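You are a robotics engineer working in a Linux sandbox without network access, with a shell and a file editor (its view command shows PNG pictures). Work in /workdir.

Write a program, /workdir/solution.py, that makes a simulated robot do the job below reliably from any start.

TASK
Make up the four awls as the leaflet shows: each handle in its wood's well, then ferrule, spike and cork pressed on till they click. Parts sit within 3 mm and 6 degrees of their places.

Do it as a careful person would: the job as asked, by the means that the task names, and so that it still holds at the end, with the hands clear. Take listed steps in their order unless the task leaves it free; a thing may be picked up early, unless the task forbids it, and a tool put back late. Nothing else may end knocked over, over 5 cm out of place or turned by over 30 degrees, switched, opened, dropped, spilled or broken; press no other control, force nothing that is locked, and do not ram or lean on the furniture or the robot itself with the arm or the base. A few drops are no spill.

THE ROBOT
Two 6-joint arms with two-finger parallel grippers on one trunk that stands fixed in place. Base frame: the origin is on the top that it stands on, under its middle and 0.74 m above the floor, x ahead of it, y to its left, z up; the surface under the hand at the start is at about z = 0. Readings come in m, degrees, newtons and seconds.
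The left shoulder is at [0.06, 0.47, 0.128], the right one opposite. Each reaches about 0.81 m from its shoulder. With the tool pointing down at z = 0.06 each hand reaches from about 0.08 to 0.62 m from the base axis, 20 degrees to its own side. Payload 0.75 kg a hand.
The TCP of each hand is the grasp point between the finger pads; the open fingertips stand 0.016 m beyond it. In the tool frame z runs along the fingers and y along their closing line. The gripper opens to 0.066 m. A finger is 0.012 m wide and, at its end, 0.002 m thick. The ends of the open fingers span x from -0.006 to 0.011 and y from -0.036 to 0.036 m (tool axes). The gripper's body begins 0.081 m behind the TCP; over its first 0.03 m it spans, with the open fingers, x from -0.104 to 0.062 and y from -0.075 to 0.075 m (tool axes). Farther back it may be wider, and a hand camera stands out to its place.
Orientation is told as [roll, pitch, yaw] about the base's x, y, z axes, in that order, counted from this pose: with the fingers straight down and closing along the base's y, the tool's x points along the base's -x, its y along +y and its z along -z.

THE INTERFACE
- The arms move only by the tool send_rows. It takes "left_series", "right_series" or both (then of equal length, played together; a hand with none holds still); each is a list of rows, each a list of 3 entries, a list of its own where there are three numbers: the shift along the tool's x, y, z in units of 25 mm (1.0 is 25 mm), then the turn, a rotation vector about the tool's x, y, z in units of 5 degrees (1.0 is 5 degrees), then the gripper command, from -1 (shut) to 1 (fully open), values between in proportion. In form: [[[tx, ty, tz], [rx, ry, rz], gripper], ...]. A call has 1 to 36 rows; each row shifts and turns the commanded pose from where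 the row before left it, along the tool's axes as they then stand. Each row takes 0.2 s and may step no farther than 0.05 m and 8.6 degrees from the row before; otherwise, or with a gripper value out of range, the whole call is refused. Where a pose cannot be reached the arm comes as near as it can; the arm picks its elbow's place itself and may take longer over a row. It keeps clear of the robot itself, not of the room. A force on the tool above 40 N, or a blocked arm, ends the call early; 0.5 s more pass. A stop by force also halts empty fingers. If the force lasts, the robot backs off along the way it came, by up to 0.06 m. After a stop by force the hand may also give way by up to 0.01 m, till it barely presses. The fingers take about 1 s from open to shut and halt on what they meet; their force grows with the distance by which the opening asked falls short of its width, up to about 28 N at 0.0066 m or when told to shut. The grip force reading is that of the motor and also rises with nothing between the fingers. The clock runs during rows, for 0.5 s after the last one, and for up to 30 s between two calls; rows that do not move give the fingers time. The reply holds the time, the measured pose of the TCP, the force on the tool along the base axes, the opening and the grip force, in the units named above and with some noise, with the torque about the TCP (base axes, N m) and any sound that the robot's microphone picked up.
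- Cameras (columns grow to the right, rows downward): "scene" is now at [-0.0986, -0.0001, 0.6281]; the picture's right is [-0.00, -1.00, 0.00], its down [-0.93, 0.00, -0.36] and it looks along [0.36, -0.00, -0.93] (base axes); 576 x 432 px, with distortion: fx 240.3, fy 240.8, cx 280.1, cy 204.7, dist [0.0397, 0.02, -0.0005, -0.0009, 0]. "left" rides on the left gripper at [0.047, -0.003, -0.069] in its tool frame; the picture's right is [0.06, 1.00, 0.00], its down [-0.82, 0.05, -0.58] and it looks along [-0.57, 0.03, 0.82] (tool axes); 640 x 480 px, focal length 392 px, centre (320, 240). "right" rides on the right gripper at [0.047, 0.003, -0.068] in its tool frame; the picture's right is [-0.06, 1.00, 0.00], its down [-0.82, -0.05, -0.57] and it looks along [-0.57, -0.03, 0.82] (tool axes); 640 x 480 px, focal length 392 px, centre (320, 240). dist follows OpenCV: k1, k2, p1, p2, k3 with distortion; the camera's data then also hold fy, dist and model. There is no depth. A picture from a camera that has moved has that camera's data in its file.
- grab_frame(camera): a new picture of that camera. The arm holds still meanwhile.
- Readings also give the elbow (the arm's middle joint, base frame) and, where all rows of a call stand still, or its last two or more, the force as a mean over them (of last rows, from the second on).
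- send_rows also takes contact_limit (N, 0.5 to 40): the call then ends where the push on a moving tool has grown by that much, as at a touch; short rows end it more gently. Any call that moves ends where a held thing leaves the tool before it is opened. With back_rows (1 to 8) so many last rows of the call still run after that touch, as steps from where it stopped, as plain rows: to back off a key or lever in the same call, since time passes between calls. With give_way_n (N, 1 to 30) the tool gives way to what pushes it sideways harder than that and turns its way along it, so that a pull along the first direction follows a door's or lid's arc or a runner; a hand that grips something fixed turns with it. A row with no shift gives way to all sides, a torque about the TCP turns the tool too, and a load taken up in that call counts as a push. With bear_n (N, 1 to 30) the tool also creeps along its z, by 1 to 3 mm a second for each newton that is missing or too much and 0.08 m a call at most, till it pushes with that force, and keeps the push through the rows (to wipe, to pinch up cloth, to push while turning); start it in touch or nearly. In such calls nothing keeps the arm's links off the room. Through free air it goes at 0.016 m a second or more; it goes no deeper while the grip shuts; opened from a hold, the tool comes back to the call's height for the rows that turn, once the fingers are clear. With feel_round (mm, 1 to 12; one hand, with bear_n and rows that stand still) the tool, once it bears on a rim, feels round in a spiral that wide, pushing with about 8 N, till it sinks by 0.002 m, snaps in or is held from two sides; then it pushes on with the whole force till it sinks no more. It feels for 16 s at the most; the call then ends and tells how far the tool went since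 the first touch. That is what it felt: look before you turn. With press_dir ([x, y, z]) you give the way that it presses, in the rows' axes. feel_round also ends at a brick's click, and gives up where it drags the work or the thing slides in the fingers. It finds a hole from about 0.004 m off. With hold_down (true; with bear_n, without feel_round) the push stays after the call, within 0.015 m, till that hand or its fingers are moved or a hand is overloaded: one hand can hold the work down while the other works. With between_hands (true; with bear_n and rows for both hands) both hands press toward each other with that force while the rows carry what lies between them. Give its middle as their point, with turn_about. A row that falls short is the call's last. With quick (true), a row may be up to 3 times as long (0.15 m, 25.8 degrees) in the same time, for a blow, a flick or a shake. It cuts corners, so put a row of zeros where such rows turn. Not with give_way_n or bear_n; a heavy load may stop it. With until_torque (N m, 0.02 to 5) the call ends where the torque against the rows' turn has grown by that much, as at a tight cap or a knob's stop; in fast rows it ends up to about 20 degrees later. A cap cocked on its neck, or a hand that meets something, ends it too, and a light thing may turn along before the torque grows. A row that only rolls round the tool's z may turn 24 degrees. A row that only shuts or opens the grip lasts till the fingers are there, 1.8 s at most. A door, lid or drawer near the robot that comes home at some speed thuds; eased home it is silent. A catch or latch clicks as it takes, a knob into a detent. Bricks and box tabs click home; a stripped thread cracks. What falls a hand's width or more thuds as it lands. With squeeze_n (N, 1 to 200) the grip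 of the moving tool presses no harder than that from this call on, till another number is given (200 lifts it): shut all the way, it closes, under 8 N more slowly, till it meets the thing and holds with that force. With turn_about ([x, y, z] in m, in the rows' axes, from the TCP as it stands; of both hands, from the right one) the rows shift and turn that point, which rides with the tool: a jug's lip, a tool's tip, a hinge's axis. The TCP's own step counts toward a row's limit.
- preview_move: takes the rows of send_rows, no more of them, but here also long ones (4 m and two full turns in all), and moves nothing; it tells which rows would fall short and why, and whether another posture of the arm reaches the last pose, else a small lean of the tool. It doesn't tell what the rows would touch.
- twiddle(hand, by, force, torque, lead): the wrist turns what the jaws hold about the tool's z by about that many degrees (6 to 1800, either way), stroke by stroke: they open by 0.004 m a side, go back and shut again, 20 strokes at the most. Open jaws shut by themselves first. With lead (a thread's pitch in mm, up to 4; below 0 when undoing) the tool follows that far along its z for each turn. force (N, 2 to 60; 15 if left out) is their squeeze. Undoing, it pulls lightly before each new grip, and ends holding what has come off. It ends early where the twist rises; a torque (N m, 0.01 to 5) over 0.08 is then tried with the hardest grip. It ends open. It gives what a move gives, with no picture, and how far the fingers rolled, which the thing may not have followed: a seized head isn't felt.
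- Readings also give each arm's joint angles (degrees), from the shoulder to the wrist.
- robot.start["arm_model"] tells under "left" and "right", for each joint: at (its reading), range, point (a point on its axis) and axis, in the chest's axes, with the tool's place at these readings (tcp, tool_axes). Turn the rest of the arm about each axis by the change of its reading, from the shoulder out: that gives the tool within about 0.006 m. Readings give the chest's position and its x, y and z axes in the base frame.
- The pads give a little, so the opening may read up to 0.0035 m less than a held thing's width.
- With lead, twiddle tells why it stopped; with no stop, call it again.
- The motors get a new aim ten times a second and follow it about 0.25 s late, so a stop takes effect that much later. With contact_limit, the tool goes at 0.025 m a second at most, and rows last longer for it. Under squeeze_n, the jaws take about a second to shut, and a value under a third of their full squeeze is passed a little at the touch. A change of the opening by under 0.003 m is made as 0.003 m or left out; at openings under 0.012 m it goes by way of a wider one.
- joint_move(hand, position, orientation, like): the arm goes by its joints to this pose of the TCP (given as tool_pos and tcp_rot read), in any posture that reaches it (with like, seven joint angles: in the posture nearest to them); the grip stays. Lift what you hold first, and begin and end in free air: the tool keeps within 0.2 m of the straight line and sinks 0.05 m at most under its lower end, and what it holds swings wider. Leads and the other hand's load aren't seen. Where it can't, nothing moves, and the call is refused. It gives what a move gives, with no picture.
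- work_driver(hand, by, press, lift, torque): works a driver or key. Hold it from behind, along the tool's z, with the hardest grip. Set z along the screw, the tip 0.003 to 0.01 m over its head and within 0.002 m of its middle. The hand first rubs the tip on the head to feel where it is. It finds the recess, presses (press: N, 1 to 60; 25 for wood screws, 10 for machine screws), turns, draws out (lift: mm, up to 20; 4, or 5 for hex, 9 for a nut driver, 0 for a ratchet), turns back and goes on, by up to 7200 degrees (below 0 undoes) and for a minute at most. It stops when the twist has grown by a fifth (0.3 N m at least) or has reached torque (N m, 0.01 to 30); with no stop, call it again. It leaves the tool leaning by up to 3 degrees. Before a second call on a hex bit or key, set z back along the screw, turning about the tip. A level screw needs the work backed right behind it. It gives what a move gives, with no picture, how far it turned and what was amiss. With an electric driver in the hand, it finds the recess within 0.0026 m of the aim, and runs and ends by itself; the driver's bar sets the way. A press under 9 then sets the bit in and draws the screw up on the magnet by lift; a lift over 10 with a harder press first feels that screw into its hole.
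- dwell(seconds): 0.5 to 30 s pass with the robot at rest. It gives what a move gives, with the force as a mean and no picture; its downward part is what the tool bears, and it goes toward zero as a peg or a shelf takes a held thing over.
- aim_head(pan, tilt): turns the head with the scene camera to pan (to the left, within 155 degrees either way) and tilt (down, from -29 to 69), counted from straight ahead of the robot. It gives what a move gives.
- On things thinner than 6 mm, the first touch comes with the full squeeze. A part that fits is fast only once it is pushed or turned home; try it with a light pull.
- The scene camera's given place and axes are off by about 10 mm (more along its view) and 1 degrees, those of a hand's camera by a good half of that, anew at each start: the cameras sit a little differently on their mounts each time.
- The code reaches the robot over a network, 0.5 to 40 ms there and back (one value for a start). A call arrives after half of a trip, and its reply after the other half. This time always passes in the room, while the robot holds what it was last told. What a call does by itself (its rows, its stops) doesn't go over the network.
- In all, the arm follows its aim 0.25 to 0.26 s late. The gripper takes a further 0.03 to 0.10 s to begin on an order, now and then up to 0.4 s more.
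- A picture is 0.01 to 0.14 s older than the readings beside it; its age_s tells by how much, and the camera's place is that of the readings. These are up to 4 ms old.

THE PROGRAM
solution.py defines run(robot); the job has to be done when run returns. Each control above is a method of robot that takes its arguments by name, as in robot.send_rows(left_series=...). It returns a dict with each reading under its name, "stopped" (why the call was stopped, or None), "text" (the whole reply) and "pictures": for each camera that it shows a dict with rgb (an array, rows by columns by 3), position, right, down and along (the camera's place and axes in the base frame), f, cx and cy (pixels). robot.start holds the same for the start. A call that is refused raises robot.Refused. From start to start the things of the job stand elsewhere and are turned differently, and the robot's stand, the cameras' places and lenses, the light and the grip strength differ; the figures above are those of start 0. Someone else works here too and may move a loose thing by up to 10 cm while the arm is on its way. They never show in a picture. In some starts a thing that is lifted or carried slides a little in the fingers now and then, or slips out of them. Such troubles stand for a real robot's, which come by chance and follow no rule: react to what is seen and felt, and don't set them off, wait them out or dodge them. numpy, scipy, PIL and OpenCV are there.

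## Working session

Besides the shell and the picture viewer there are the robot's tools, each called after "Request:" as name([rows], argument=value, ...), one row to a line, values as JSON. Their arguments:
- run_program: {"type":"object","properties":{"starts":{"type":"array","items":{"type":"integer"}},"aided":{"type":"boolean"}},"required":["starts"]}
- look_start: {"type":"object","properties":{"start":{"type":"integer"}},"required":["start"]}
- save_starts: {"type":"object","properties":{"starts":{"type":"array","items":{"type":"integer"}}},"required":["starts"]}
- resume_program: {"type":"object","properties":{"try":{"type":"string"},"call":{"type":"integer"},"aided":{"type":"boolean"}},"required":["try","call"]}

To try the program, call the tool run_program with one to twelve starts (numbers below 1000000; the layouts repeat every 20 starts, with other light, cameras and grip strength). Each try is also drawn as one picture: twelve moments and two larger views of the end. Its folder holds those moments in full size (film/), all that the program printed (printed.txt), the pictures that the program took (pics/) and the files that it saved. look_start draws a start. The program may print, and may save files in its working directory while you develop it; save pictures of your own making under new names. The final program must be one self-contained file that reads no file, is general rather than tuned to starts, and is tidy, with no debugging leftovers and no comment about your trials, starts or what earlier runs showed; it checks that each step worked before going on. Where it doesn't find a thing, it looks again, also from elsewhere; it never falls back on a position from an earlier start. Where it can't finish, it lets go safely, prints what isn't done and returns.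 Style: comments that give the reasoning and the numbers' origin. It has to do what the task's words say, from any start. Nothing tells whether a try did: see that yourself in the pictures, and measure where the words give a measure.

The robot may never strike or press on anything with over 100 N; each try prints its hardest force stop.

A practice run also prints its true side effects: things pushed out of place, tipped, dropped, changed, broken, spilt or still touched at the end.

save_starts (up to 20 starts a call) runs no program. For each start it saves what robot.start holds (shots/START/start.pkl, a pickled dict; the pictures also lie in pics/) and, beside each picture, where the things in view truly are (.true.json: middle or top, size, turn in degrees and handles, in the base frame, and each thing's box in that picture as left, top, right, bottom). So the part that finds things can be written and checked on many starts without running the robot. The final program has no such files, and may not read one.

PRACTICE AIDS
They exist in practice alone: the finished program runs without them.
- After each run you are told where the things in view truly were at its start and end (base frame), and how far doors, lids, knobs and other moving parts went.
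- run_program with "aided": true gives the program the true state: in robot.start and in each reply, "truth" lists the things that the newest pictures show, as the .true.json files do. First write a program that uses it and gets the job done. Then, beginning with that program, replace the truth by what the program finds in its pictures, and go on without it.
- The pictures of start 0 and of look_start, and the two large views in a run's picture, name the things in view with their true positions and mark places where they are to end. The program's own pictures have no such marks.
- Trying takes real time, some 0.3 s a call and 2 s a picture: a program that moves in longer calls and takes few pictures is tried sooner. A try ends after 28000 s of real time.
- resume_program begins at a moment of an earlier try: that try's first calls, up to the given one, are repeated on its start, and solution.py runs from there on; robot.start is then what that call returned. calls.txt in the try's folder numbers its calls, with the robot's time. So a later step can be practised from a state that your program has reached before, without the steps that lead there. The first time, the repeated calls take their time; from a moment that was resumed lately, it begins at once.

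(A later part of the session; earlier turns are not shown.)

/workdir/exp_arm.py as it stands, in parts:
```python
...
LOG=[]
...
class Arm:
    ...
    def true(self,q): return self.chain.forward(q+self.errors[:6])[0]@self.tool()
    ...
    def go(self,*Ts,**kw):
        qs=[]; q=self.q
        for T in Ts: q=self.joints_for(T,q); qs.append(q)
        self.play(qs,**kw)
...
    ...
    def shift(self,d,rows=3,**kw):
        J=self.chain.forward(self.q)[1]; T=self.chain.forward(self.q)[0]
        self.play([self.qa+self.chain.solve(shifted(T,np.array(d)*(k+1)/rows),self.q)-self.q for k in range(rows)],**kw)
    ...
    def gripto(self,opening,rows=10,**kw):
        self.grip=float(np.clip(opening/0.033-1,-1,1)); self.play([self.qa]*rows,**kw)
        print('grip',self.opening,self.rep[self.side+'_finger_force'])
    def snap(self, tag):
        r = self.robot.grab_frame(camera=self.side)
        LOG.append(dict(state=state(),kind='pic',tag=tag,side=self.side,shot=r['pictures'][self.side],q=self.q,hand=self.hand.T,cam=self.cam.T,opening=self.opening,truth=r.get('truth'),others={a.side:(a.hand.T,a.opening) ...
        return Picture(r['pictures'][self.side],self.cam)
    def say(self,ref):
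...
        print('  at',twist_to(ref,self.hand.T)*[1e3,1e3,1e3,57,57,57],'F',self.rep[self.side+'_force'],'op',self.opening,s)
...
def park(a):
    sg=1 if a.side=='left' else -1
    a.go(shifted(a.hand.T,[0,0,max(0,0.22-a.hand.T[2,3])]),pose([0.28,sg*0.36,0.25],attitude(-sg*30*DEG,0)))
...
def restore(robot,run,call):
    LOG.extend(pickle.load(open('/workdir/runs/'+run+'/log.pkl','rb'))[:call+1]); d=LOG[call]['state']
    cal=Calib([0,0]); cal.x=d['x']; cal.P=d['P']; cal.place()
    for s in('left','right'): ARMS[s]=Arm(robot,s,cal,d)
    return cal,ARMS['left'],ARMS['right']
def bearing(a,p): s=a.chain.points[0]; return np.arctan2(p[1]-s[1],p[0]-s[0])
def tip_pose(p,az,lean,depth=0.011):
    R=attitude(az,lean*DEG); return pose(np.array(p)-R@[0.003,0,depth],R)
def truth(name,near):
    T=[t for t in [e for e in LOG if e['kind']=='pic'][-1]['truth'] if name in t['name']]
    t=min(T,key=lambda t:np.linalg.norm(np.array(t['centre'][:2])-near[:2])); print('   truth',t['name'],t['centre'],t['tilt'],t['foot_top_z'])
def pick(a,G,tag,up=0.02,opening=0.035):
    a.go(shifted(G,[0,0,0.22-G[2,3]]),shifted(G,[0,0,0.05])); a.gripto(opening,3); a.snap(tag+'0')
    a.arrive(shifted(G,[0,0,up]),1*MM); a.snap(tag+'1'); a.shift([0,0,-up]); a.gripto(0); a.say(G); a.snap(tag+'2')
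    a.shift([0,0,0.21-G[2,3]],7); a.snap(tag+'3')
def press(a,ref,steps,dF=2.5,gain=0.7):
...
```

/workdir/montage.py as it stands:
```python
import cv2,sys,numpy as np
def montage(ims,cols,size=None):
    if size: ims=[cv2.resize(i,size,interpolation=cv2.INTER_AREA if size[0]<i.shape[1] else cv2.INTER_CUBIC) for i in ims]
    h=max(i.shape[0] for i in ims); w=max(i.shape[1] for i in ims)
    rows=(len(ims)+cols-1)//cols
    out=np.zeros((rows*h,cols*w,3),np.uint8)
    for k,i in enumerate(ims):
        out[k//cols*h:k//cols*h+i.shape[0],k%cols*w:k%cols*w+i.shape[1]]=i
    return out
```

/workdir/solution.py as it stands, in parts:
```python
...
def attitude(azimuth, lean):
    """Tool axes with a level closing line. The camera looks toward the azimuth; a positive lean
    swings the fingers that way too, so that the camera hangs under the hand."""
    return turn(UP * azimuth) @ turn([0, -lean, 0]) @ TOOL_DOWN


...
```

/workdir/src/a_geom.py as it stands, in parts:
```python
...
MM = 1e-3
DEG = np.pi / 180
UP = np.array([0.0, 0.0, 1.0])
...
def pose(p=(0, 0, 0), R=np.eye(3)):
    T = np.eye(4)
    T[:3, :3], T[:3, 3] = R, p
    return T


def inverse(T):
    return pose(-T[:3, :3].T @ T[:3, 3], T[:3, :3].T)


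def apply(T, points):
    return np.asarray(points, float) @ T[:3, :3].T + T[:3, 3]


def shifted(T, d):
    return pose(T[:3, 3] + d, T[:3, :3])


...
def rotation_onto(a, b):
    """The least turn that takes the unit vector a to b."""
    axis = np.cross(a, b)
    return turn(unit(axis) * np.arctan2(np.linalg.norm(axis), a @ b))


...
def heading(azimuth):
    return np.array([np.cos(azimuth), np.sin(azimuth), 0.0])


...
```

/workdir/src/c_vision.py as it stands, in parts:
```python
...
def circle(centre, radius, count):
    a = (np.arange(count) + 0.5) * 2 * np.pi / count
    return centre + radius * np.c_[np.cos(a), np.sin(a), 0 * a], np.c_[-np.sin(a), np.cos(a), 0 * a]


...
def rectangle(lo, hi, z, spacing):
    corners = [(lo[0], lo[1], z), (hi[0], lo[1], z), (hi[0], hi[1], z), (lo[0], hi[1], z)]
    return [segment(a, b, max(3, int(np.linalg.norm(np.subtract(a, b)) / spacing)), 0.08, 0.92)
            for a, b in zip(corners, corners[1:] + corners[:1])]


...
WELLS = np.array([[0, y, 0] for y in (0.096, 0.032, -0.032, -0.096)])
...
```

```bash
cd /workdir && cat exp_arm.py && cat exp5.py && cat dev.py
```

```text
import pickle, time
np.set_printoptions(precision=2, suppress=True, linewidth=170, floatmode='fixed')
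LOG=[]
SLACK=np.radians([0.2,1.0,0.6,0.3,0.35,0.25])
STIFF=np.array([43,265,227,78,37,10.4])
def read_pose(rep, side):
    return pose(rep[side + "_tool_pos"], Rotation.from_euler("xyz", rep[side + "_tcp_rot"], degrees=True).as_matrix() @ TOOL_DOWN)
def carry(origin, to):
    """Turns a twist about one point into the same motion about another."""
    A = np.eye(6); A[:3, 3:] = np.cross(np.eye(3), to - origin).T
    return A
class Calib:
    def __init__(self, rack):
        self.x = np.r_[np.zeros(24), rack, RACK_HEIGHT, 0]
        arm = np.r_[np.radians([1.2, 0.5, 0.6, 3, 2.5, 2.5]), [0.5*MM]*3, [0.35*DEG]*3]
        self.P = np.diag(np.r_[arm, arm, 0.02, 0.02, 0.001, 2*DEG]**2)
        self.rack = Body(RACK, np.eye(4)); self.place()
    def place(self): self.rack.T = pose(self.x[24:27], turn(UP*self.x[27]))
    def see(self, arm, pic, blockers, wide=False):
        H0 = arm.hand.T; seen = Body(RACK, self.rack.T)
        if wide:
            ray=unit(seen.T[:3,3]-pic.eye)
            sc,seen.T=pic.search(seen,blockers,60,[nudged(seen.T,np.r_[ray*k*MM,0,0,a*DEG]) for k in (-15,0,15) for a in(-4,0,4)],blur=4)
        q,C=fit([(pic,seen)],[(seen,seen.T,spread(20,5))],blockers,(14,10,7,5,3,2,2) if wide else (8,5,3,2,2))
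        if q[0][0]<0.7 or q[0][1]<80: print('rack not seen',q); return
        J=np.zeros((6,28)); J[:3,24:27]=np.eye(3); J[5,27]=1
        _,Jq,_=arm.chain.forward(arm.q+arm.errors[:6]); R=H0[:3,:3]
        J[:,arm.slot]=-carry(H0[:3,3],seen.T[:3,3])@np.c_[Jq,np.kron(np.eye(2),R)]
        miss=twist_to(self.rack.T,seen.T)
        S=J@self.P@J.T+2*C+np.diag(np.r_[[0.3*MM]*3,[0.08*DEG]*3]**2)
        K=self.P@J.T@np.linalg.inv(S); self.x+=K@miss; self.P-=K@S@K.T; self.place()
        arm.hand.T=arm.true(arm.q)
        print('cal',arm.side,'%.2f'%q[0][0],miss*[1e3,1e3,1e3,57,57,57])
class Arm:
    def __init__(self, robot, side, calib, restored=None):
        self.robot, self.side, self.calib = robot, side, calib
        self.slot = slice(0,12) if side=='left' else slice(12,24)
        st=LOG[0]['start'] if restored else robot.start
        self.chain = Chain(st["arm_model"][side], np.array(st["chest position"]))
        self.hand = Body(None, np.eye(4))
        if restored: self.__dict__.update(restored[side]); self.hand.T=self.true(self.q); self.cam=Body(None,self.camT,self.hand); self.hand.shape=finger_shape(self.opening); return
        self.take(robot.start); self.aim = self.read.copy(); self.grip = 1.0; self.qa=self.q
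        shot=robot.start['pictures'][side]
        self.cam=Body(None,inverse(self.read)@camera_pose(shot),self.hand); nominal=self.cam.world
        pic=Picture(shot,self.cam); fing=Body(self.hand.shape,self.hand.world); ray=unit(fing.T[:3,3]-pic.eye)
        sc,T=pic.search(fing,[],60,[shifted(fing.world,ray*k*MM) for k in range(-18,19,3)],blur=2.5)
        self.cam.world=self.hand.world@inverse(T)@self.cam.world
        fit([(pic,self.hand)],[(self.cam,nominal,spread(6,0.4))],[],(8,5,3,2,2))
    @property
    def errors(self): return self.calib.x[self.slot]
    def tool(self): return pose(self.errors[6:9],turn(self.errors[9:]))
    def true(self,q): return self.chain.forward(q+self.errors[:6])[0]@self.tool()
    def joints_for(self,T,seed=None): return self.chain.solve(T@inverse(self.tool()),(self.q if seed is None else seed)+self.errors[:6])-self.errors[:6]
    def take(self, rep):
        self.rep = rep; self.read = read_pose(rep, self.side); self.opening=rep[self.side+'_opening']
        self.q = self.chain.solve(self.read, np.radians(rep[self.side + "_joint angles"])[JOINTS])
        self.hand.T=self.true(self.q); self.hand.shape=finger_shape(self.opening)
    def play(self, qs, step=0.03, tag='', **kw):
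        rows = []
        for q in qs:
            tw = twist_to(self.aim, self.chain.forward(q)[0]); n = int(max(np.linalg.norm(tw[:3]) / step, np.linalg.norm(tw[3:]) / (8 * DEG))) + 1
            for k in range(n):
                R = self.aim[:3, :3]
                rows.append([list(R.T @ tw[:3] / n / 0.025), list(R.T @ tw[3:] / n / (5 * DEG)), self.grip])
                self.aim = nudged(self.aim, tw / n)
        self.qa=qs[-1]
        for k in range(0, len(rows), 36):
            self.take(self.robot.send_rows(**{self.side + "_series": rows[k:k + 36]}, **kw))
            if self.rep["stopped"] or "out of reach" in self.rep["text"]: 
                print('!!', self.rep["stopped"], [l for l in self.rep["text"].split('\n') if 'reach' in l]); self.aim=self.read.copy(); self.qa=self.q; break
        LOG.append(dict(state=state(),kind='move',tag=tag,side=self.side,q=self.q,qa=self.qa,hand=self.hand.T,rep={k:v for k,v in self.rep.items() if k not in('pictures',)}))
    def go(self,*Ts,**kw):
        qs=[]; q=self.q
        for T in Ts: q=self.joints_for(T,q); qs.append(q)
        self.play(qs,**kw)
    def arrive(self, goal, tol=0.6*MM, tries=6):
        qg=self.joints_for(goal); J=self.chain.forward(qg)[1]; down=np.linalg.solve(J,[0,0,-1,0,0,0]); way=np.sign(down)
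        lead=way*np.maximum(np.abs(down)*0.02,2.4*SLACK); bias=way*SLACK*0.5; errs=[]
        for _ in range(tries):
            r=np.array([0,0,0,0,0,2*DEG])*way
            self.play([qg+bias-lead*k for k in (1,1,0.5,0.15)]+[qg+bias-r,qg+bias]*4,tag='arrive')
            e=twist_to(self.hand.T,goal); errs.append(np.linalg.norm(e[:2])*1e3)
            if np.linalg.norm(e[:2])<tol and abs(e[2])<1*MM: break
            bias+=(qg-self.q)*(1 if _==0 else 0.6)
        print('arrive',np.array(errs),e*[1e3,1e3,1e3,57,57,57])
    def shift(self,d,rows=3,**kw):
        J=self.chain.forward(self.q)[1]; T=self.chain.forward(self.q)[0]
        self.play([self.qa+self.chain.solve(shifted(T,np.array(d)*(k+1)/rows),self.q)-self.q for k in range(rows)],**kw)
    def push(self,F,rows=3,**kw):
        J=self.chain.forward(self.q)[1]; dq=J[:3].T@F/STIFF
        self.play([self.qa+dq*(k+1)/rows for k in range(rows)],**kw)
    def gripto(self,opening,rows=10,**kw):
        self.grip=float(np.clip(opening/0.033-1,-1,1)); self.play([self.qa]*rows,**kw)
        print('grip',self.opening,self.rep[self.side+'_finger_force'])
    def snap(self, tag):
        r = self.robot.grab_frame(camera=self.side)
        LOG.append(dict(state=state(),kind='pic',tag=tag,side=self.side,shot=r['pictures'][self.side],q=self.q,hand=self.hand.T,cam=self.cam.T,opening=self.opening,truth=r.get('truth'),others={a.side:(a.hand.T,a.opening) for a in ARMS.values()},rack=self.calib.rack.T))
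        return Picture(r['pictures'][self.side],self.cam)
    def say(self,ref):
        t=self.rep['text']; s=[l for l in t.split('\n') if not l.startswith(('t:','left_','right_','chest','head pan','left joints','right joints'))]
        print('  at',twist_to(ref,self.hand.T)*[1e3,1e3,1e3,57,57,57],'F',self.rep[self.side+'_force'],'op',self.opening,s)
ARMS={}
RACKS={(0.3379, 0.1073, 0.22): (0.318, 0.038), (0.3292, 0.1308, 0.221): (0.358, 0.098), (0.3477, 0.0691, 0.2198): (0.228, -0.018), (0.3197, 0.1532, 0.221): (0.28, 0.076), (0.3508, 0.2285, 0.2431): (0.264, 0.1), (0.3351, 0.114, 0.2202): (0.352, -0.006), (0.317, 0.1581, 0.2209): (0.25, -0.01), (0.3254, 0.1402, 0.2205): (0.242, 0.146), (0.3007, 0.2919, 0.3121): (0.308, 0.086), (0.3257, 0.1401, 0.2213): (0.348, 0.112), (0.3418, 0.2417, 0.2572): (0.32, 0.1), (0.3221, 0.148, 0.221): (0.358, 0.078), (0.3131, 0.1653, 0.2859): (0.324, 0.134), (0.3211, 0.1503, 0.2206): (0.256, -0.008), (0.343, 0.0884, 0.2194): (0.39, 0.008), (0.3509, 0.0511, 0.2193): (0.322, 0.03), (0.3327, 0.2546, 0.2672): (0.258, 0.08), (0.2905, 0.0006, 0.2197): (0.37, -0.028), (0.3451, 0.2374, 0.2436): (0.388, -0.012), (0.327, 0.1368, 0.2211): (0.258, 0.084)}
def park(a):
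    sg=1 if a.side=='left' else -1
    a.go(shifted(a.hand.T,[0,0,max(0,0.22-a.hand.T[2,3])]),pose([0.28,sg*0.36,0.25],attitude(-sg*30*DEG,0)))
def view(tgt,dist,az,lean):
    R=attitude(az*DEG,lean*DEG); return pose(np.array(tgt)-R@np.array([-0.574,0,0.819])*dist-R@np.array([0.047,0,-0.069]),R)
def setup(robot):
    key=min(RACKS,key=lambda k:np.linalg.norm(np.array(k)-robot.start['left_tool_pos'])); rx,ry=RACKS[key]
    cal=Calib([rx,ry])
    for s in('left','right'): ARMS[s]=Arm(robot,s,cal)
    LOG.append(dict(kind='start',start=robot.start))
    park(ARMS['right'])
    for side,sg in(('left',1),('right',-1)):
        a=ARMS[side]
        for k,(az,lean,d,dy) in enumerate(((50,0,0.25,0.04),(10,5,0.24,0.06),(85,15,0.24,0.02),(55,35,0.3,0.0),(30,-12,0.22,0.07))):
            a.go(view([rx-0.01,ry+sg*dy,0.034],d,-sg*az,lean)); cal.see(a,a.snap('cal'),[a.hand],wide=k<3)
        park(a)
    print('rack',cal.x[24:]*[1e3,1e3,1e3,57.3],'\n',np.degrees(cal.x[:6]),np.degrees(cal.x[12:18]))
    return cal,ARMS['left'],ARMS['right']

def state():
    d={k:dict(q=a.q,qa=a.qa,aim=a.aim,grip=a.grip,camT=a.cam.T,read=a.read,opening=a.opening,rep=None) for k,a in ARMS.items()}
    if ARMS: c=ARMS['left'].calib; d['x']=c.x.copy(); d['P']=c.P.copy()
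    return d
def restore(robot,run,call):
    LOG.extend(pickle.load(open('/workdir/runs/'+run+'/log.pkl','rb'))[:call+1]); d=LOG[call]['state']
    cal=Calib([0,0]); cal.x=d['x']; cal.P=d['P']; cal.place()
    for s in('left','right'): ARMS[s]=Arm(robot,s,cal,d)
    return cal,ARMS['left'],ARMS['right']
def bearing(a,p): s=a.chain.points[0]; return np.arctan2(p[1]-s[1],p[0]-s[0])
def tip_pose(p,az,lean,depth=0.011):
    R=attitude(az,lean*DEG); return pose(np.array(p)-R@[0.003,0,depth],R)
def truth(name,near):
    T=[t for t in [e for e in LOG if e['kind']=='pic'][-1]['truth'] if name in t['name']]
    t=min(T,key=lambda t:np.linalg.norm(np.array(t['centre'][:2])-near[:2])); print('   truth',t['name'],t['centre'],t['tilt'],t['foot_top_z'])
def pick(a,G,tag,up=0.02,opening=0.035):
    a.go(shifted(G,[0,0,0.22-G[2,3]]),shifted(G,[0,0,0.05])); a.gripto(opening,3); a.snap(tag+'0')
    a.arrive(shifted(G,[0,0,up]),1*MM); a.snap(tag+'1'); a.shift([0,0,-up]); a.gripto(0); a.say(G); a.snap(tag+'2')
    a.shift([0,0,0.21-G[2,3]],7); a.snap(tag+'3')
def press(a,ref,steps,dF=2.5,gain=0.7):
    hold=a.hand.T; q0=a.qa
    for k in range(steps):
        J=a.chain.forward(a.q)[1]; e=twist_to(a.hand.T,hold); e[2]=0; e[:2]*=max(0,1-0.4*MM/(np.linalg.norm(e[:2])+1e-9)); e[3:]*=0.5
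        dq=J[:3].T@[0,0,-dF]/STIFF+gain*np.linalg.solve(J,e); r=np.array([0,0,0,0,0,1.5*DEG])
        a.play([a.qa+dq*0.5+r,a.qa+dq,a.qa+dq+r,a.qa+dq]); print((k+1)*dF,end=''); a.say(ref)
        if 'heard' in a.rep: break
    a.play([a.qa+(q0-a.qa)*k for k in(0.25,0.5,0.75,1)]); a.say(ref)

def run(robot):
  try:
    cal,L,R=restore(robot,'013_start0',115)
    well=apply(cal.rack.T,WELLS[1]); az=bearing(R,well)
    W=tip_pose([well[0]-0.0012,well[1]-0.0022,0.09+0.056],az,15)
    R.arrive(shifted(W,[0,0,0.008])); R.snap('s4'); truth('spike',well)
    for k in range(3): R.shift([0,0,-0.009],4); R.say(W)
    R.gripto(0.02); R.shift([0,0,0.07],4); R.snap('s5'); truth('spike',well); L.snap('obs s'); print('call',len(LOG)-1)
    # grip on the taper: tips 14 mm below the point
    W=tip_pose([*well[:2],0.159-0.012],az,15,0.0164)
    R.arrive(shifted(W,[0,0,0.015])); R.shift([0,0,-0.015],4); R.gripto(0); R.say(W); L.snap('obs s2')
    press(R,W,14)
    L.snap('obs s3'); truth('spike',well)
    R.gripto(0.035); R.shift([0,0,0.05],4); R.snap('s6'); L.snap('obs s4'); truth('spike',well); print('call',len(LOG)-1)
  finally:
    pickle.dump(LOG,open('log.pkl','wb')); print(' '*2000)
import pickle, glob, json, sys, time
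from montage import *
exec(''.join(open(f).read() for f in sorted(glob.glob('/workdir/src/[a-c]_*.py'))))
np.set_printoptions(precision=4, suppress=True, linewidth=170)
def read_pose(rep,side): return pose(rep[side+'_tool_pos'],Rotation.from_euler('xyz',rep[side+'_tcp_rot'],degrees=True).as_matrix()@TOOL_DOWN)
def overlay(pic,bodies,blockers,crop=None,zoom=1,gain=1.0):
    im=np.clip(pic.rgb[:,:,::-1]*gain,0,255).astype('u1'); o=np.zeros(2)
    if crop is not None:
        (u,v),h=crop; u=int(np.clip(u,h,pic.size[0]-h)); v=int(np.clip(v,h,pic.size[1]-h)); im=im[v-h:v+h,u-h:u+h]; o=np.array([u-h,v-h])
    im=cv2.resize(im,None,fx=zoom,fy=zoom,interpolation=cv2.INTER_CUBIC)
    for b,col in zip(bodies,[(0,0,255),(0,255,0),(255,0,255),(255,255,0),(0,255,255)]*9):
        for u in pic.outline(b,blockers)[1]: cv2.circle(im,tuple(int(round(a)) for a in (u-o+.5)*zoom-.5),1 if zoom>1 else 0,col,-1)
    return im[::-1,::-1].copy()
def logpic(e):
    hand=Body(finger_shape(e['opening']),e['hand']); cam=Body(None,e['cam'],hand); return Picture(e['shot'],cam),hand
def getpic(L,tag,k=-1): return logpic([e for e in L if e['kind']=='pic' and e['tag']==tag][k])
def section(pic,T,half,z0,z1,res=8,gain=1.0):
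    """picture mapped on the plane through the axis of T facing the camera; grid in mm"""
    z=T[:3,2]; x=unit(np.cross(z,pic.eye-T[:3,3]))
    u,v=np.meshgrid(np.arange(-half*res,half*res+1)/res,np.arange(z1*res,z0*res-1,-1)/res)
    P=T[:3,3]+u[...,None]*MM*x+v[...,None]*MM*z; px=pic.project(P)[0].astype('f4')
    im=np.clip(cv2.remap(pic.rgb,px[...,0],px[...,1],cv2.INTER_CUBIC)[:,:,::-1]*gain,0,255).astype('u1')
    for k in range(z0,z1+1):
        y=(z1-k)*res; cv2.line(im,(0,y),(12 if k%5==0 else 4,y),(255,255,255))
        if k%10==0: cv2.putText(im,str(k),(14,y+4),0,0.4,(255,255,255))
    for k in range(-half,half+1): xx=(k+half)*res; cv2.line(im,(xx,im.shape[0]-1),(xx,im.shape[0]-(12 if k%5==0 else 4)),(255,255,255))
    return im
def hcat(ims):
    h=max(i.shape[0] for i in ims); return np.hstack([np.pad(i,((0,h-i.shape[0]),(0,4),(0,0))) for i in ims])
```

View /workdir/start0/pics/000_scene.png

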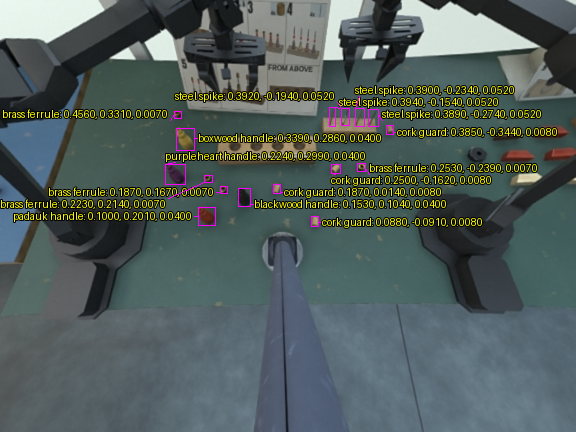

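```bash
cd /workdir && cat top0.py montage.py sheet.py heard.py exp3.py && ls runs && ls shots/0 shots/0/pics && python3 -c "
import json
d=json.load(open('shots/0/pics/000_scene.true.json'))
for t in d if isinstance(d,list) else d.get('things',d): print(t)
"
```

```text
from vis0 import *
import pickle,json
from montage import *
def sproj(c,P):
    X=(P-c['position'])@np.array([c['right'],c['down'],c['along']]).T
    x,y=X[...,0]/X[...,2],X[...,1]/X[...,2]; k1,k2,p1,p2,k3=c.get('dist',np.zeros(5)); r2=x*x+y*y; k=1+r2*(k1+r2*(k2+r2*k3))
    return np.stack([c['cx']+c['f']*(x*k+2*p1*x*y+p2*(r2+2*x*x)),c['cy']+c.get('fy',c['f'])*(y*k+p1*(r2+2*y*y)+2*p2*x*y)],-1)
S=0.002
def top(c,z):
    X,Y=np.meshgrid(np.arange(0.75,-0.1,-S),np.arange(0.6,-0.6,-S),indexing='ij')
    uv=sproj(c,np.stack([X,Y,X*0+z],-1)).astype('f4'); return cv2.remap(c['rgb'],uv[...,0],uv[...,1],cv2.INTER_CUBIC)
def box(L,W,a,ring):
    n=int(L/S)+40|1; y,x=np.mgrid[:n,:n]-n//2; u=(x*np.cos(a)-y*np.sin(a))*S; v=(x*np.sin(a)+y*np.cos(a))*S
    i=(abs(u)<L/2)&(abs(v)<W/2); o=(abs(u)<L/2+ring)&(abs(v)<W/2+ring)&~i
    return (i/i.sum()-o/o.sum()).astype('f4')
if __name__=='__main__':
  outs=[];res={}
  for s in range(20):
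    c=pickle.load(open(f'shots/{s}/start.pkl','rb'))['pictures']['scene']
    im=top(c,0.032); l=np.log(im.astype('f4')+8); a=l[...,0]-l[...,1]; mat=np.median(l[150:350,150:450].reshape(-1,3),0); a-=mat[0]-mat[1]
    w=(np.clip(a/0.4,0,1)*np.clip((l[...,0]-mat[0])/0.6,0,1)).astype('f4')
    best=max((cv2.minMaxLoc(cv2.filter2D(w,-1,box(0.29,0.08,np.radians(t),0.02))[:,130:450])[1::2]+(t,) for t in np.arange(-12,12.1,1)))
    x,y=0.75-best[1][1]*S+0.008,0.6-(best[1][0]+130)*S
    res[s]=(x,y,best[2])
    im0=top(c,0)[:,:,::-1].copy(); 
    print(s,'rack %.3f %.3f %.0f'%(x,y,best[2]),'score %.2f'%best[0],'L to wells',np.round([np.hypot(x-.06,y+d-.47) for d in (.096,.032,-.032,-.096)],2),'R',np.round([np.hypot(x-.06,y+d+.47) for d in (.096,.032,-.032,-.096)],2))
    u,v=int((0.6-y)/S),int((0.75-x)/S)
    for k in range(0,4): cv2.line(im0,(u-120,v-k*25),(u-110,v-k*25),(0,0,255))
    outs.append(cv2.getRectSubPix(im0,(380,220),(u+30,v-50)))
  cv2.imwrite('v/a.png',montage(outs,5)); pickle.dump(res,open('racks.pkl','wb'))
import cv2,sys,numpy as np
def montage(ims,cols,size=None):
    if size: ims=[cv2.resize(i,size,interpolation=cv2.INTER_AREA if size[0]<i.shape[1] else cv2.INTER_CUBIC) for i in ims]
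    h=max(i.shape[0] for i in ims); w=max(i.shape[1] for i in ims)
    rows=(len(ims)+cols-1)//cols
    out=np.zeros((rows*h,cols*w,3),np.uint8)
    for k,i in enumerate(ims):
        out[k//cols*h:k//cols*h+i.shape[0],k%cols*w:k%cols*w+i.shape[1]]=i
    return out
from dev import *
L=pickle.load(open(sys.argv[1]+'/log.pkl','rb'))
ims=[]
for t in sys.argv[2].split(','):
    e=[e for e in L if e['kind']=='pic' and e['tag']==t][-1]
    im=e['shot']['rgb'][::-1,::-1,::-1].copy(); cv2.putText(im,t,(5,25),0,0.8,(0,255,255),2); ims.append(im)
cv2.imwrite('v/sheet.png',montage(ims,3,(640,480)))
import pickle,sys
L=pickle.load(open(sys.argv[1]+'/log.pkl','rb'))
for e in L:
    if e['kind']=='move' and 'heard' in e['rep']:
        s=e['side']; print(e['rep']['t'],e['rep']['heard'],[l for l in e['rep']['text'].split('\n') if 'heard' in l.lower()],e['rep'][s+'_force'],e['hand'][:3,3].round(4))

def run(robot):
  try:
    cal,L,R=setup(robot)
    well=apply(cal.rack.T,WELLS[1]); az=bearing(L,well)
    p=[0.339,0.286,0.072]; pick(L,tip_pose(p,bearing(L,p),0),'h')
    W=tip_pose([*well[:2],0.072+0.034],az,0)
    L.go(shifted(W,[0,0,0.06])); L.arrive(shifted(W,[0,0,0.005])); L.snap('h4')
    L.shift([0,0,-0.031],6); L.say(W); L.gripto(0.04); L.shift([0,0,0.03],4); L.snap('h5'); truth('boxw',well)
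    L.shift([0,0,0.08],4)
    p=[0.223,0.214,0.010]; pick(L,tip_pose(p,bearing(L,p),0),'f',0.015)
    W=tip_pose([*well[:2],0.09+0.010],az,0)
    L.go(shifted(W,[0,0,0.06])); L.arrive(shifted(W,[0,0,0.004])); L.snap('f4')
    L.shift([0,0,-0.018],6); L.say(W); L.gripto(0.03); L.shift([0,0,0.03],4); L.snap('f5'); truth('ferr',well)
    R.go(view([*well[:2],0.08],0.2,115,55)); R.snap('obs f')
    W=tip_pose([*well[:2],0.092],az,0,0.0164); L.gripto(0.0125); L.arrive(shifted(W,[0,0,0.004])); L.snap('f6'); print('call',len(LOG)-1)
    L.shift([0,0,-0.005],3); L.say(W)
    press(L,W,14); R.snap('obs f2'); truth('ferr',well)
    L.shift([0,0,0.04],4); L.snap('f7'); R.snap('obs f3'); truth('ferr',well)
    R.go(shifted(R.hand.T,[0,-0.06,0.06])); park(L)
    az=bearing(R,well)
    p=[0.394,-0.154,0.062]; R.go(shifted(R.hand.T,[0,0,0.1])); pick(R,tip_pose(p,bearing(R,p),15),'s',0.04,0.025)
    W=tip_pose([*well[:2],0.09+0.056],az,15)
    R.go(shifted(W,[0,0,0.06])); R.arrive(shifted(W,[0,0,0.008])); R.snap('s4'); truth('spike',well)
    L.go(view([*well[:2],0.11],0.22,-80,55)); L.snap('obs s'); print('call',len(LOG)-1)
    for k in range(4): R.shift([0,0,-0.008],4); R.say(W)
    L.snap('obs s2'); truth('spike',well); print('call',len(LOG)-1)
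    press(R,W,12)
    L.snap('obs s3'); truth('spike',well)
    R.gripto(0.035); R.shift([0,0,0.07],4); R.snap('s5'); L.snap('obs s4'); truth('spike',well); print('call',len(LOG)-1)
  finally:
    pickle.dump(LOG,open('log.pkl','wb')); print(' '*2000)
002_start1
003_start0
004_start0
005_start0
006_start0
007_start1
007_start10
007_start7
008_start0
008_start5
009_start0
010_start0
011_start0
012_start0
013_start0
014_start0
015_start0
shots/0:
pics
start.pkl

shots/0/pics:
000_left.json
000_left.png
000_left.true.json
000_right.json
000_right.png
000_right.true.json
000_scene.json
000_scene.png
000_scene.true.json
{'name': 'blackwood handle', 'centre': [0.153, 0.104, 0.04], 'size': [0.034, 0.034, 0.08], 'yaw': 146.0, 'tilt': 0, 'foot_top_z': [0.0, 0.08], 'box': [238, 188, 250, 206]}
{'name': 'boxwood handle', 'centre': [0.339, 0.286, 0.04], 'size': [0.034, 0.034, 0.08], 'yaw': 69.0, 'tilt': 0, 'foot_top_z': [0.0, 0.08], 'box': [176, 128, 194, 150]}
{'name': 'padauk handle', 'centre': [0.1, 0.201, 0.04], 'size': [0.034, 0.034, 0.08], 'yaw': -155.0, 'tilt': 0, 'foot_top_z': [0.0, 0.08], 'box': [198, 207, 215, 225]}
{'name': 'purpleheart handle', 'centre': [0.224, 0.299, 0.04], 'size': [0.034, 0.034, 0.08], 'yaw': 80.0, 'tilt': 0, 'foot_top_z': [0.0, 0.08], 'box': [165, 164, 185, 184]}
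{'name': 'brass ferrule', 'centre': [0.456, 0.331, 0.007], 'size': [0.016, 0.016, 0.014], 'yaw': -29.0, 'tilt': 0, 'foot_top_z': [0.0, 0.014], 'box': [174, 111, 181, 118]}
{'name': 'steel spike', 'centre': [0.394, -0.154, 0.052], 'size': [0.005, 0.005, 0.092], 'yaw': 87.0, 'tilt': 0, 'foot_top_z': [0.006, 0.098], 'box': [329, 107, 335, 126]}
{'name': 'cork guard', 'centre': [0.25, -0.162, 0.008], 'size': [0.017, 0.017, 0.024], 'yaw': -45.0, 'tilt': 91, 'foot_top_z': [0.0, 0.017], 'box': [331, 164, 340, 173]}
{'name': 'brass ferrule', 'centre': [0.187, 0.167, 0.007], 'size': [0.016, 0.016, 0.014], 'yaw': -120.0, 'tilt': 0, 'foot_top_z': [0.0, 0.014], 'box': [220, 186, 227, 193]}
{'name': 'steel spike', 'centre': [0.392, -0.194, 0.052], 'size': [0.005, 0.005, 0.092], 'yaw': 87.0, 'tilt': 0, 'foot_top_z': [0.006, 0.098], 'box': [341, 108, 349, 125]}
{'name': 'cork guard', 'centre': [0.385, -0.344, 0.008], 'size': [0.017, 0.017, 0.024], 'yaw': 2.0, 'tilt': 91, 'foot_top_z': [0.0, 0.017], 'box': [386, 125, 393, 134]}
{'name': 'brass ferrule', 'centre': [0.223, 0.214, 0.007], 'size': [0.016, 0.016, 0.014], 'yaw': -41.0, 'tilt': 0, 'foot_top_z': [0.0, 0.014], 'box': [204, 175, 212, 182]}
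{'name': 'steel spike', 'centre': [0.39, -0.234, 0.052], 'size': [0.005, 0.005, 0.092], 'yaw': 87.0, 'tilt': 0, 'foot_top_z': [0.006, 0.098], 'box': [355, 108, 364, 126]}
{'name': 'cork guard', 'centre': [0.088, -0.091, 0.008], 'size': [0.017, 0.017, 0.024], 'yaw': -7.0, 'tilt': 91, 'foot_top_z': [0.0, 0.017], 'box': [311, 216, 318, 226]}
{'name': 'brass ferrule', 'centre': [0.253, -0.239, 0.007], 'size': [0.016, 0.016, 0.014], 'yaw': 32.0, 'tilt': 0, 'foot_top_z': [0.0, 0.014], 'box': [357, 163, 365, 171]}
{'name': 'steel spike', 'centre': [0.389, -0.274, 0.052], 'size': [0.005, 0.005, 0.092], 'yaw': 87.0, 'tilt': 0, 'foot_top_z': [0.006, 0.098], 'box': [368, 109, 378, 126]}
{'name': 'cork guard', 'centre': [0.187, 0.014, 0.008], 'size': [0.017, 0.017, 0.024], 'yaw': 167.0, 'tilt': 91, 'foot_top_z': [0.0, 0.017], 'box': [273, 184, 280, 193]}
```

```bash
cd /workdir && cat > map.py <<'EOF'
import pickle,json,glob,cv2,numpy as np
from montage import *
racks=pickle.load(open('racks.pkl','rb'))
outs=[];allT={}
for s in range(20):
    T={}
    for f in glob.glob(f'shots/{s}/pics/*.true.json'):
        for t in json.load(open(f)): T[(t['name'],tuple(t['centre']))]=t
    allT[s]=list(T.values())
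    im=np.full((290,440,3),40,'u1'); P=lambda x,y:(int((0.55-y)*400),int((0.65-x)*400))
    rx,ry,_=racks[s]; cv2.rectangle(im,P(rx-.046,ry-.145),P(rx+.03,ry+.145),(60,100,160),1)
    for d in (.096,.032,-.032,-.096): cv2.circle(im,P(rx,ry+d),7,(60,100,160),1)
    for sg in(1,-1): cv2.circle(im,P(.06,sg*.47),20,(128,128,128),1); cv2.circle(im,P(.06,sg*.47),int(.55*400),(70,70,70),1)
    cv2.circle(im,P(0,0),20,(128,128,128),1)
    for t in T.values():
        x,y,_=t['centre']; n=t['name']
        if 'handle' in n: cv2.circle(im,P(x,y),7,dict(bl=(150,150,150),bo=(0,220,220),pa=(0,0,255),pu=(200,0,200))[n[:2]],-1)
        elif 'ferr' in n: cv2.circle(im,P(x,y),4,(0,200,255),1)
        elif 'spike' in n: cv2.circle(im,P(x,y),2,(255,255,255),-1)
        elif 'cork' in n:
            a=np.radians(t['yaw']); cv2.circle(im,P(x,y),3,(100,255,100),-1); cv2.line(im,P(x,y),P(x+.04*np.cos(a),y+.04*np.sin(a)),(100,255,100))
    cv2.putText(im,'%d n=%d'%(s,len(T)),(3,14),0,0.5,(255,255,255)); im[-1]=255; im[:,-1]=255; outs.append(im)
cv2.imwrite('v/map.png',montage(outs,4)); pickle.dump(allT,open('allT.pkl','wb'))
EOF
python3 map.py
cat > exp6.py <<'EOF'

def run(robot):
  try:
    cal,L,R=restore(robot,'014_start0',152)
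    park(L)
    well=apply(cal.rack.T,WELLS[1]); az=bearing(R,well)
    R.shift([0,0,0.04],3)
    # cork: hole end -> narrow end points to yaw; the fingers lean toward the hole end
    c=np.array([0.25,-0.162,0.0087]); yaw=-45*DEG; d=heading(yaw)
    G=tip_pose(c+0.003*d,yaw+np.pi,30,0.012)
    R.go(shifted(G,[0,0,0.24]),shifted(G,[0,0,0.05])); R.gripto(0.035,3); R.snap('c0')
    R.arrive(shifted(G,[0,0,0.015]),1*MM); R.snap('c1'); R.shift([0,0,-0.015]); R.gripto(0); R.say(G); R.snap('c2')
    R.shift([0,0,0.22],7); R.snap('c3'); truth('cork',c)
    C0=pose(c-0.012*d,rotation_onto(UP,d)); grip=inverse(G)@C0
    print('call',len(LOG)-1)
    # cork axis upright: the lean is then 60 deg the other way
    for lean in(-60,):
        pass
  finally:
    pickle.dump(LOG,open('log.pkl','wb')); print(' '*2000)
EOF
python3 - <<'EOF'
import numpy as np
EOF
```

```text
Traceback (most recent call last):
  File "/workdir/map.py", line 8, in <module>
    for t in json.load(open(f)): T[(t['name'],tuple(t['centre']))]=t
                                    ~^^^^^^^^
TypeError: string indices must be integers, not 'str'
```

View /workdir/v/map.png

```text
The path /workdir/v/map.png does not exist. Please provide a valid path.
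```

```bash
cd /workdir && sed -i "s/for t in json.load(open(f)):/for t in json.load(open(f))['things']:/" map.py && python3 map.py; python3 -c "
import json; d=json.load(open('/workdir/shots/0/pics/000_scene.true.json')); print({k:(v if k!='things' else '...') for k,v in d.items()})"
```

```text
{'time_s': 0.0, 'things': '...'}
```

View /workdir/v/map.png

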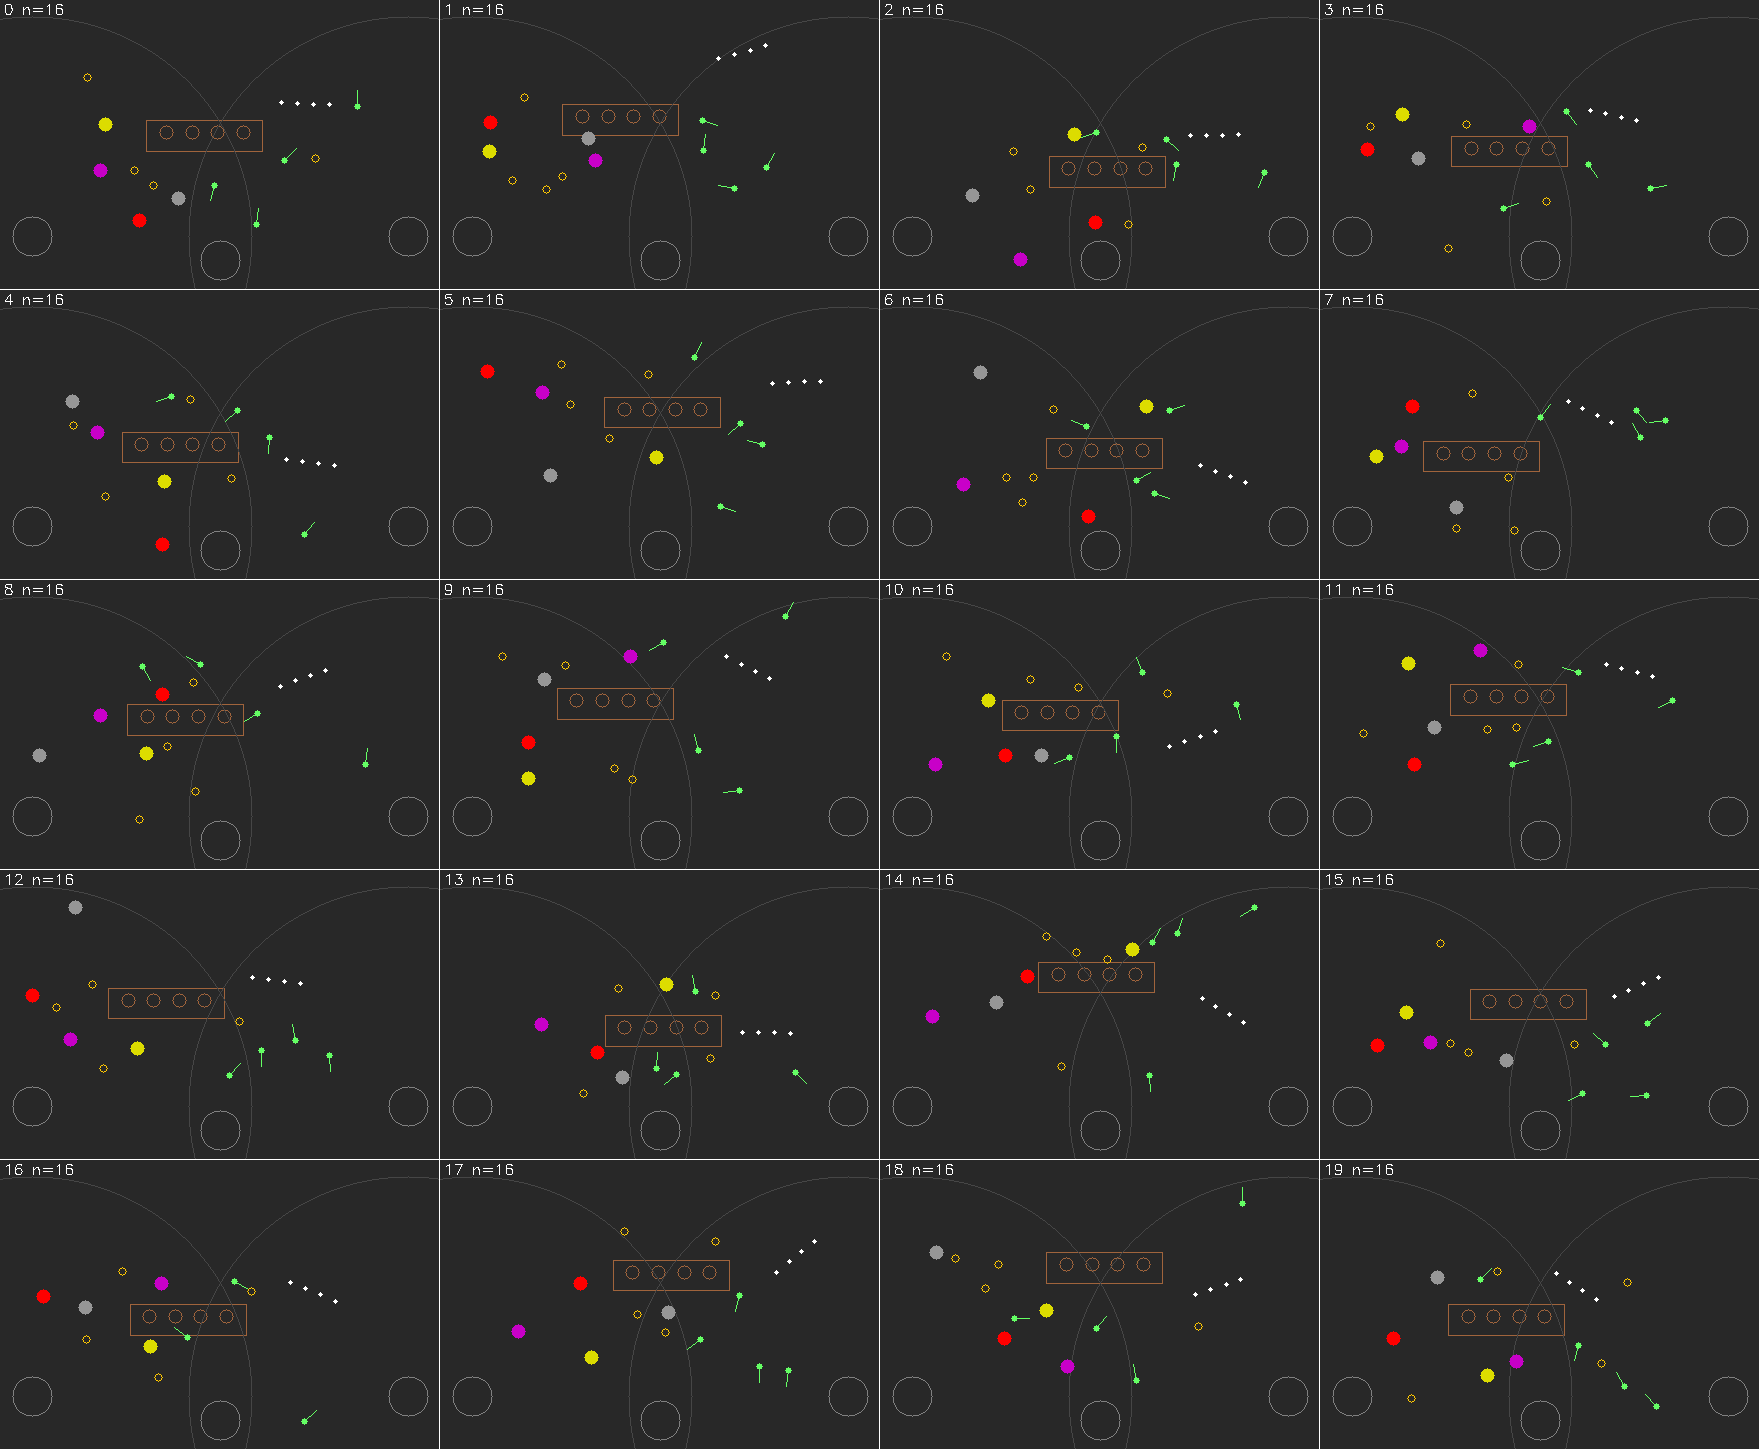

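```bash
cd /workdir && cat > exp6.py <<'EOF'

def run(robot):
  try:
    cal,L,R=restore(robot,'014_start0',152)
    park(L)
    well=apply(cal.rack.T,WELLS[1]); az=bearing(R,well)
    R.shift([0,0,0.04],3)
    c=np.array([0.25,-0.162,0.0087]); yaw=-45*DEG; d=heading(yaw)
    G=tip_pose(c+0.003*d,yaw,-35,0.012)
    R.go(pose([0.28,-0.2,0.25],attitude(10*DEG,0)),shifted(G,[0,0,0.2]),shifted(G,[0,0,0.05])); R.gripto(0.035,3); R.snap('c0')
    R.arrive(shifted(G,[0,0,0.015]),1*MM); R.snap('c1'); R.shift([0,0,-0.015]); R.gripto(0); R.say(G); R.snap('c2')
    C0=pose(c-0.012*d,rotation_onto(UP,d)); grip=inverse(R.hand.T)@C0
    R.shift([0,0,0.12],7); R.snap('c3'); truth('cork',c)
    # stand it up
    spot=np.array([0.22,-0.08,0]); Rw=attitude(bearing(R,spot),55*DEG); W=pose(spot-Rw@grip[:3,3],Rw); print('axis',Rw@grip[:3,2])
    R.go(pose([0.25,-0.15,0.13],attitude(20*DEG,10*DEG)),shifted(W,[0,0,0.05])); R.arrive(shifted(W,[0,0,0.008]),1*MM); R.snap('c4'); truth('cork',spot)
    R.shift([0,0,-0.009]); R.say(W); R.gripto(0.035); R.shift([0,0,0.06],4); R.snap('c5'); truth('cork',spot); R.shift([0,0,0.06],4)
    park(R)
    p=[*spot[:2],0.016]; pick(L,tip_pose(p,bearing(L,p),20),'k',0.015)
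    az=bearing(L,well); W=tip_pose([*well[:2],0.158+0.016],az,20)
    L.go(shifted(W,[0,0,0.04])); L.arrive(shifted(W,[0,0,0.004])); L.snap('k4'); truth('cork',well); print('call',len(LOG)-1)
    for k in range(4): L.shift([0,0,-0.005],3); L.say(W)
    L.snap('k5'); truth('cork',well); print('call',len(LOG)-1)
    press(L,W,12); L.snap('k6'); truth('cork',well)
    L.gripto(0.035); L.shift([0,0,0.04],4); L.snap('k7'); truth('cork',well); truth('boxw',well); print('call',len(LOG)-1)
  finally:
    pickle.dump(LOG,open('log.pkl','wb')); print(' '*2000)
EOF
cat src/[a-c]_*.py exp_arm.py exp6.py > solution.py
python3 -c "
import pickle,numpy as np
s=pickle.load(open('shots/0/start.pkl','rb'))
for side in('left','right'):
  for k,v in s['arm_model'][side].items(): print(side,k,v)
"
```

```text
left at [52.57, 20.69, 0.0, 63.16, -0.02, 96.99, 52.46]
left range [[-175.0, 175.0], [-104.0, 70.0], [0.0, 0.0], [2.0, 178.0], [-175.0, 175.0], [-105.0, 126.0], [-175.0, 175.0]]
left point [[0.06, 0.47, -0.048], [0.06, 0.47, 0.0], [0.06, 0.47, 0.0], [0.1583, 0.3416, 0.2596], [0.2791, 0.1837, 0.2811], [0.3396, 0.1047, 0.2918], [0.3387, 0.106, 0.187]]
left axis [[0.0, 0.0, -1.0], [0.7941, 0.6078, 0.0], [0.0, 0.0, 0.0], [0.7941, 0.6078, 0.0], [-0.6043, 0.7895, -0.1071], [0.7941, 0.6078, 0.0003], [0.0087, -0.0119, 0.9999]]
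left slides [False, False, False, False, False, False, False]
left tcp [0.3379, 0.1071, 0.092]
left tool_axes [[-1.0, 0.0011, 0.0079], [0.0012, 0.9999, 0.0119], [-0.0079, 0.0119, -0.9999]]
right at [41.77, 12.06, 0.0, 75.68, -0.01, 93.02, 41.69]
right range [[-175.0, 175.0], [-104.0, 70.0], [0.0, 0.0], [2.0, 178.0], [-175.0, 175.0], [-105.0, 126.0], [-175.0, 175.0]]
right point [[0.06, -0.47, -0.048], [0.06, -0.47, 0.0], [0.06, -0.47, 0.0], [0.1502, -0.3894, 0.281], [0.2992, -0.2563, 0.2888], [0.3738, -0.1897, 0.2928], [0.3727, -0.1907, 0.1881]]
right axis [[0.0, 0.0, 1.0], [-0.6662, 0.7458, 0.0], [0.0, 0.0, 0.0], [-0.6662, 0.7458, 0.0], [0.7452, 0.6656, 0.0394], [-0.6662, 0.7458, -0.0002], [-0.0098, -0.009, -0.9999]]
right slides [False, False, False, False, False, False, False]
right tcp [0.3719, -0.1915, 0.0931]
right tool_axes [[-1.0, -0.0005, 0.009], [-0.0006, 1.0, -0.009], [-0.009, -0.009, -0.9999]]
```

Request:
resume_program(try="014_start0", call=152, aided=true)

```text
start 0: the program ran to its end; ended at 366 s after 68 calls; force stops 6, the hardest at 48 N; side effects: none; picture: runs/016_start0/film.png
truly, at the start (base frame, m): blackwood handle middle [0.153, 0.104, 0.04], turned 146.0 degrees; boxwood handle middle [0.339, 0.286, 0.04], turned 69.0 degrees; padauk handle middle [0.1, 0.201, 0.04], turned -155.0 degrees; purpleheart handle middle [0.224, 0.299, 0.04], turned 80.0 degrees; brass ferrule middle [0.456, 0.331, 0.007], turned -29.0 degrees; steel spike middle [0.394, -0.154, 0.052], turned 87.0 degrees; cork guard middle [0.25, -0.162, 0.008], turned -45.0 degrees; brass ferrule middle [0.187, 0.167, 0.007], turned -120.0 degrees; steel spike middle [0.392, -0.194, 0.052], turned 87.0 degrees; cork guard middle [0.385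, -0.344, 0.008], turned 2.0 degrees; brass ferrule middle [0.223, 0.214, 0.007], turned -41.0 degrees; steel spike middle [0.39, -0.234, 0.052], turned 87.0 degrees; cork guard middle [0.088, -0.091, 0.008], turned -7.0 degrees; brass ferrule middle [0.253, -0.239, 0.007], turned 32.0 degrees; steel spike middle [0.389, -0.274, 0.052], turned 87.0 degrees; cork guard middle [0.187, 0.014, 0.008], turned 167.0 degrees
truly, at the end (base frame, m): blackwood handle middle [0.153, 0.104, 0.04], turned 146.0 degrees; boxwood handle middle [0.318, 0.072, 0.05], turned 34.0 degrees; padauk handle middle [0.1, 0.201, 0.04], turned -155.0 degrees; purpleheart handle middle [0.224, 0.299, 0.04], turned 80.0 degrees; brass ferrule middle [0.456, 0.331, 0.007], turned -29.0 degrees; steel spike middle [0.318, 0.072, 0.112], turned 109.0 degrees; cork guard middle [0.14, -0.269, 0.008], turned 69.0 degrees; brass ferrule middle [0.187, 0.167, 0.007], turned -120.0 degrees; steel spike middle [0.394, -0.194, 0.052], turned 89.0 degrees; cork guard middle [0.385, -0.344, 0.008], turned 2.0 degrees; brass ferrule middle [0.318, 0.072, 0.083], turned -39.0 degrees; steel spike middle [0.392, -0.235, 0.052], turned 88.0 degrees; cork guard middle [0.088, -0.091, 0.008], turned -7.0 degrees; brass ferrule middle [0.253, -0.239, 0.007], turned 32.0 degrees; steel spike middle [0.39, -0.274, 0.052], turned 89.0 degrees; cork guard middle [0.187, 0.014, 0.008], turned 167.0 degrees
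he hardest at 48 N', 'stopped in row 2 (left hand): the force on the tool passed its limit at 40 N (the readings are from after the stop); the commanded pose is now the measured one']
  at [ 1.83 -3.04 -8.96 -0.94 -0.47 -0.53] F [-1.6, 1.2, 10.2] op 0.0003 ['stops so far: 6, the hardest at 48 N']
   truth cork guard [0.187, 0.014, 0.008] 91 [0.0, 0.017]
grip 0.0353 0.1
   truth cork guard [0.187, 0.014, 0.008] 91 [0.0, 0.017]
   truth boxwood handle [0.318, 0.072, 0.05] 0 [0.01, 0.09]
call 220
```

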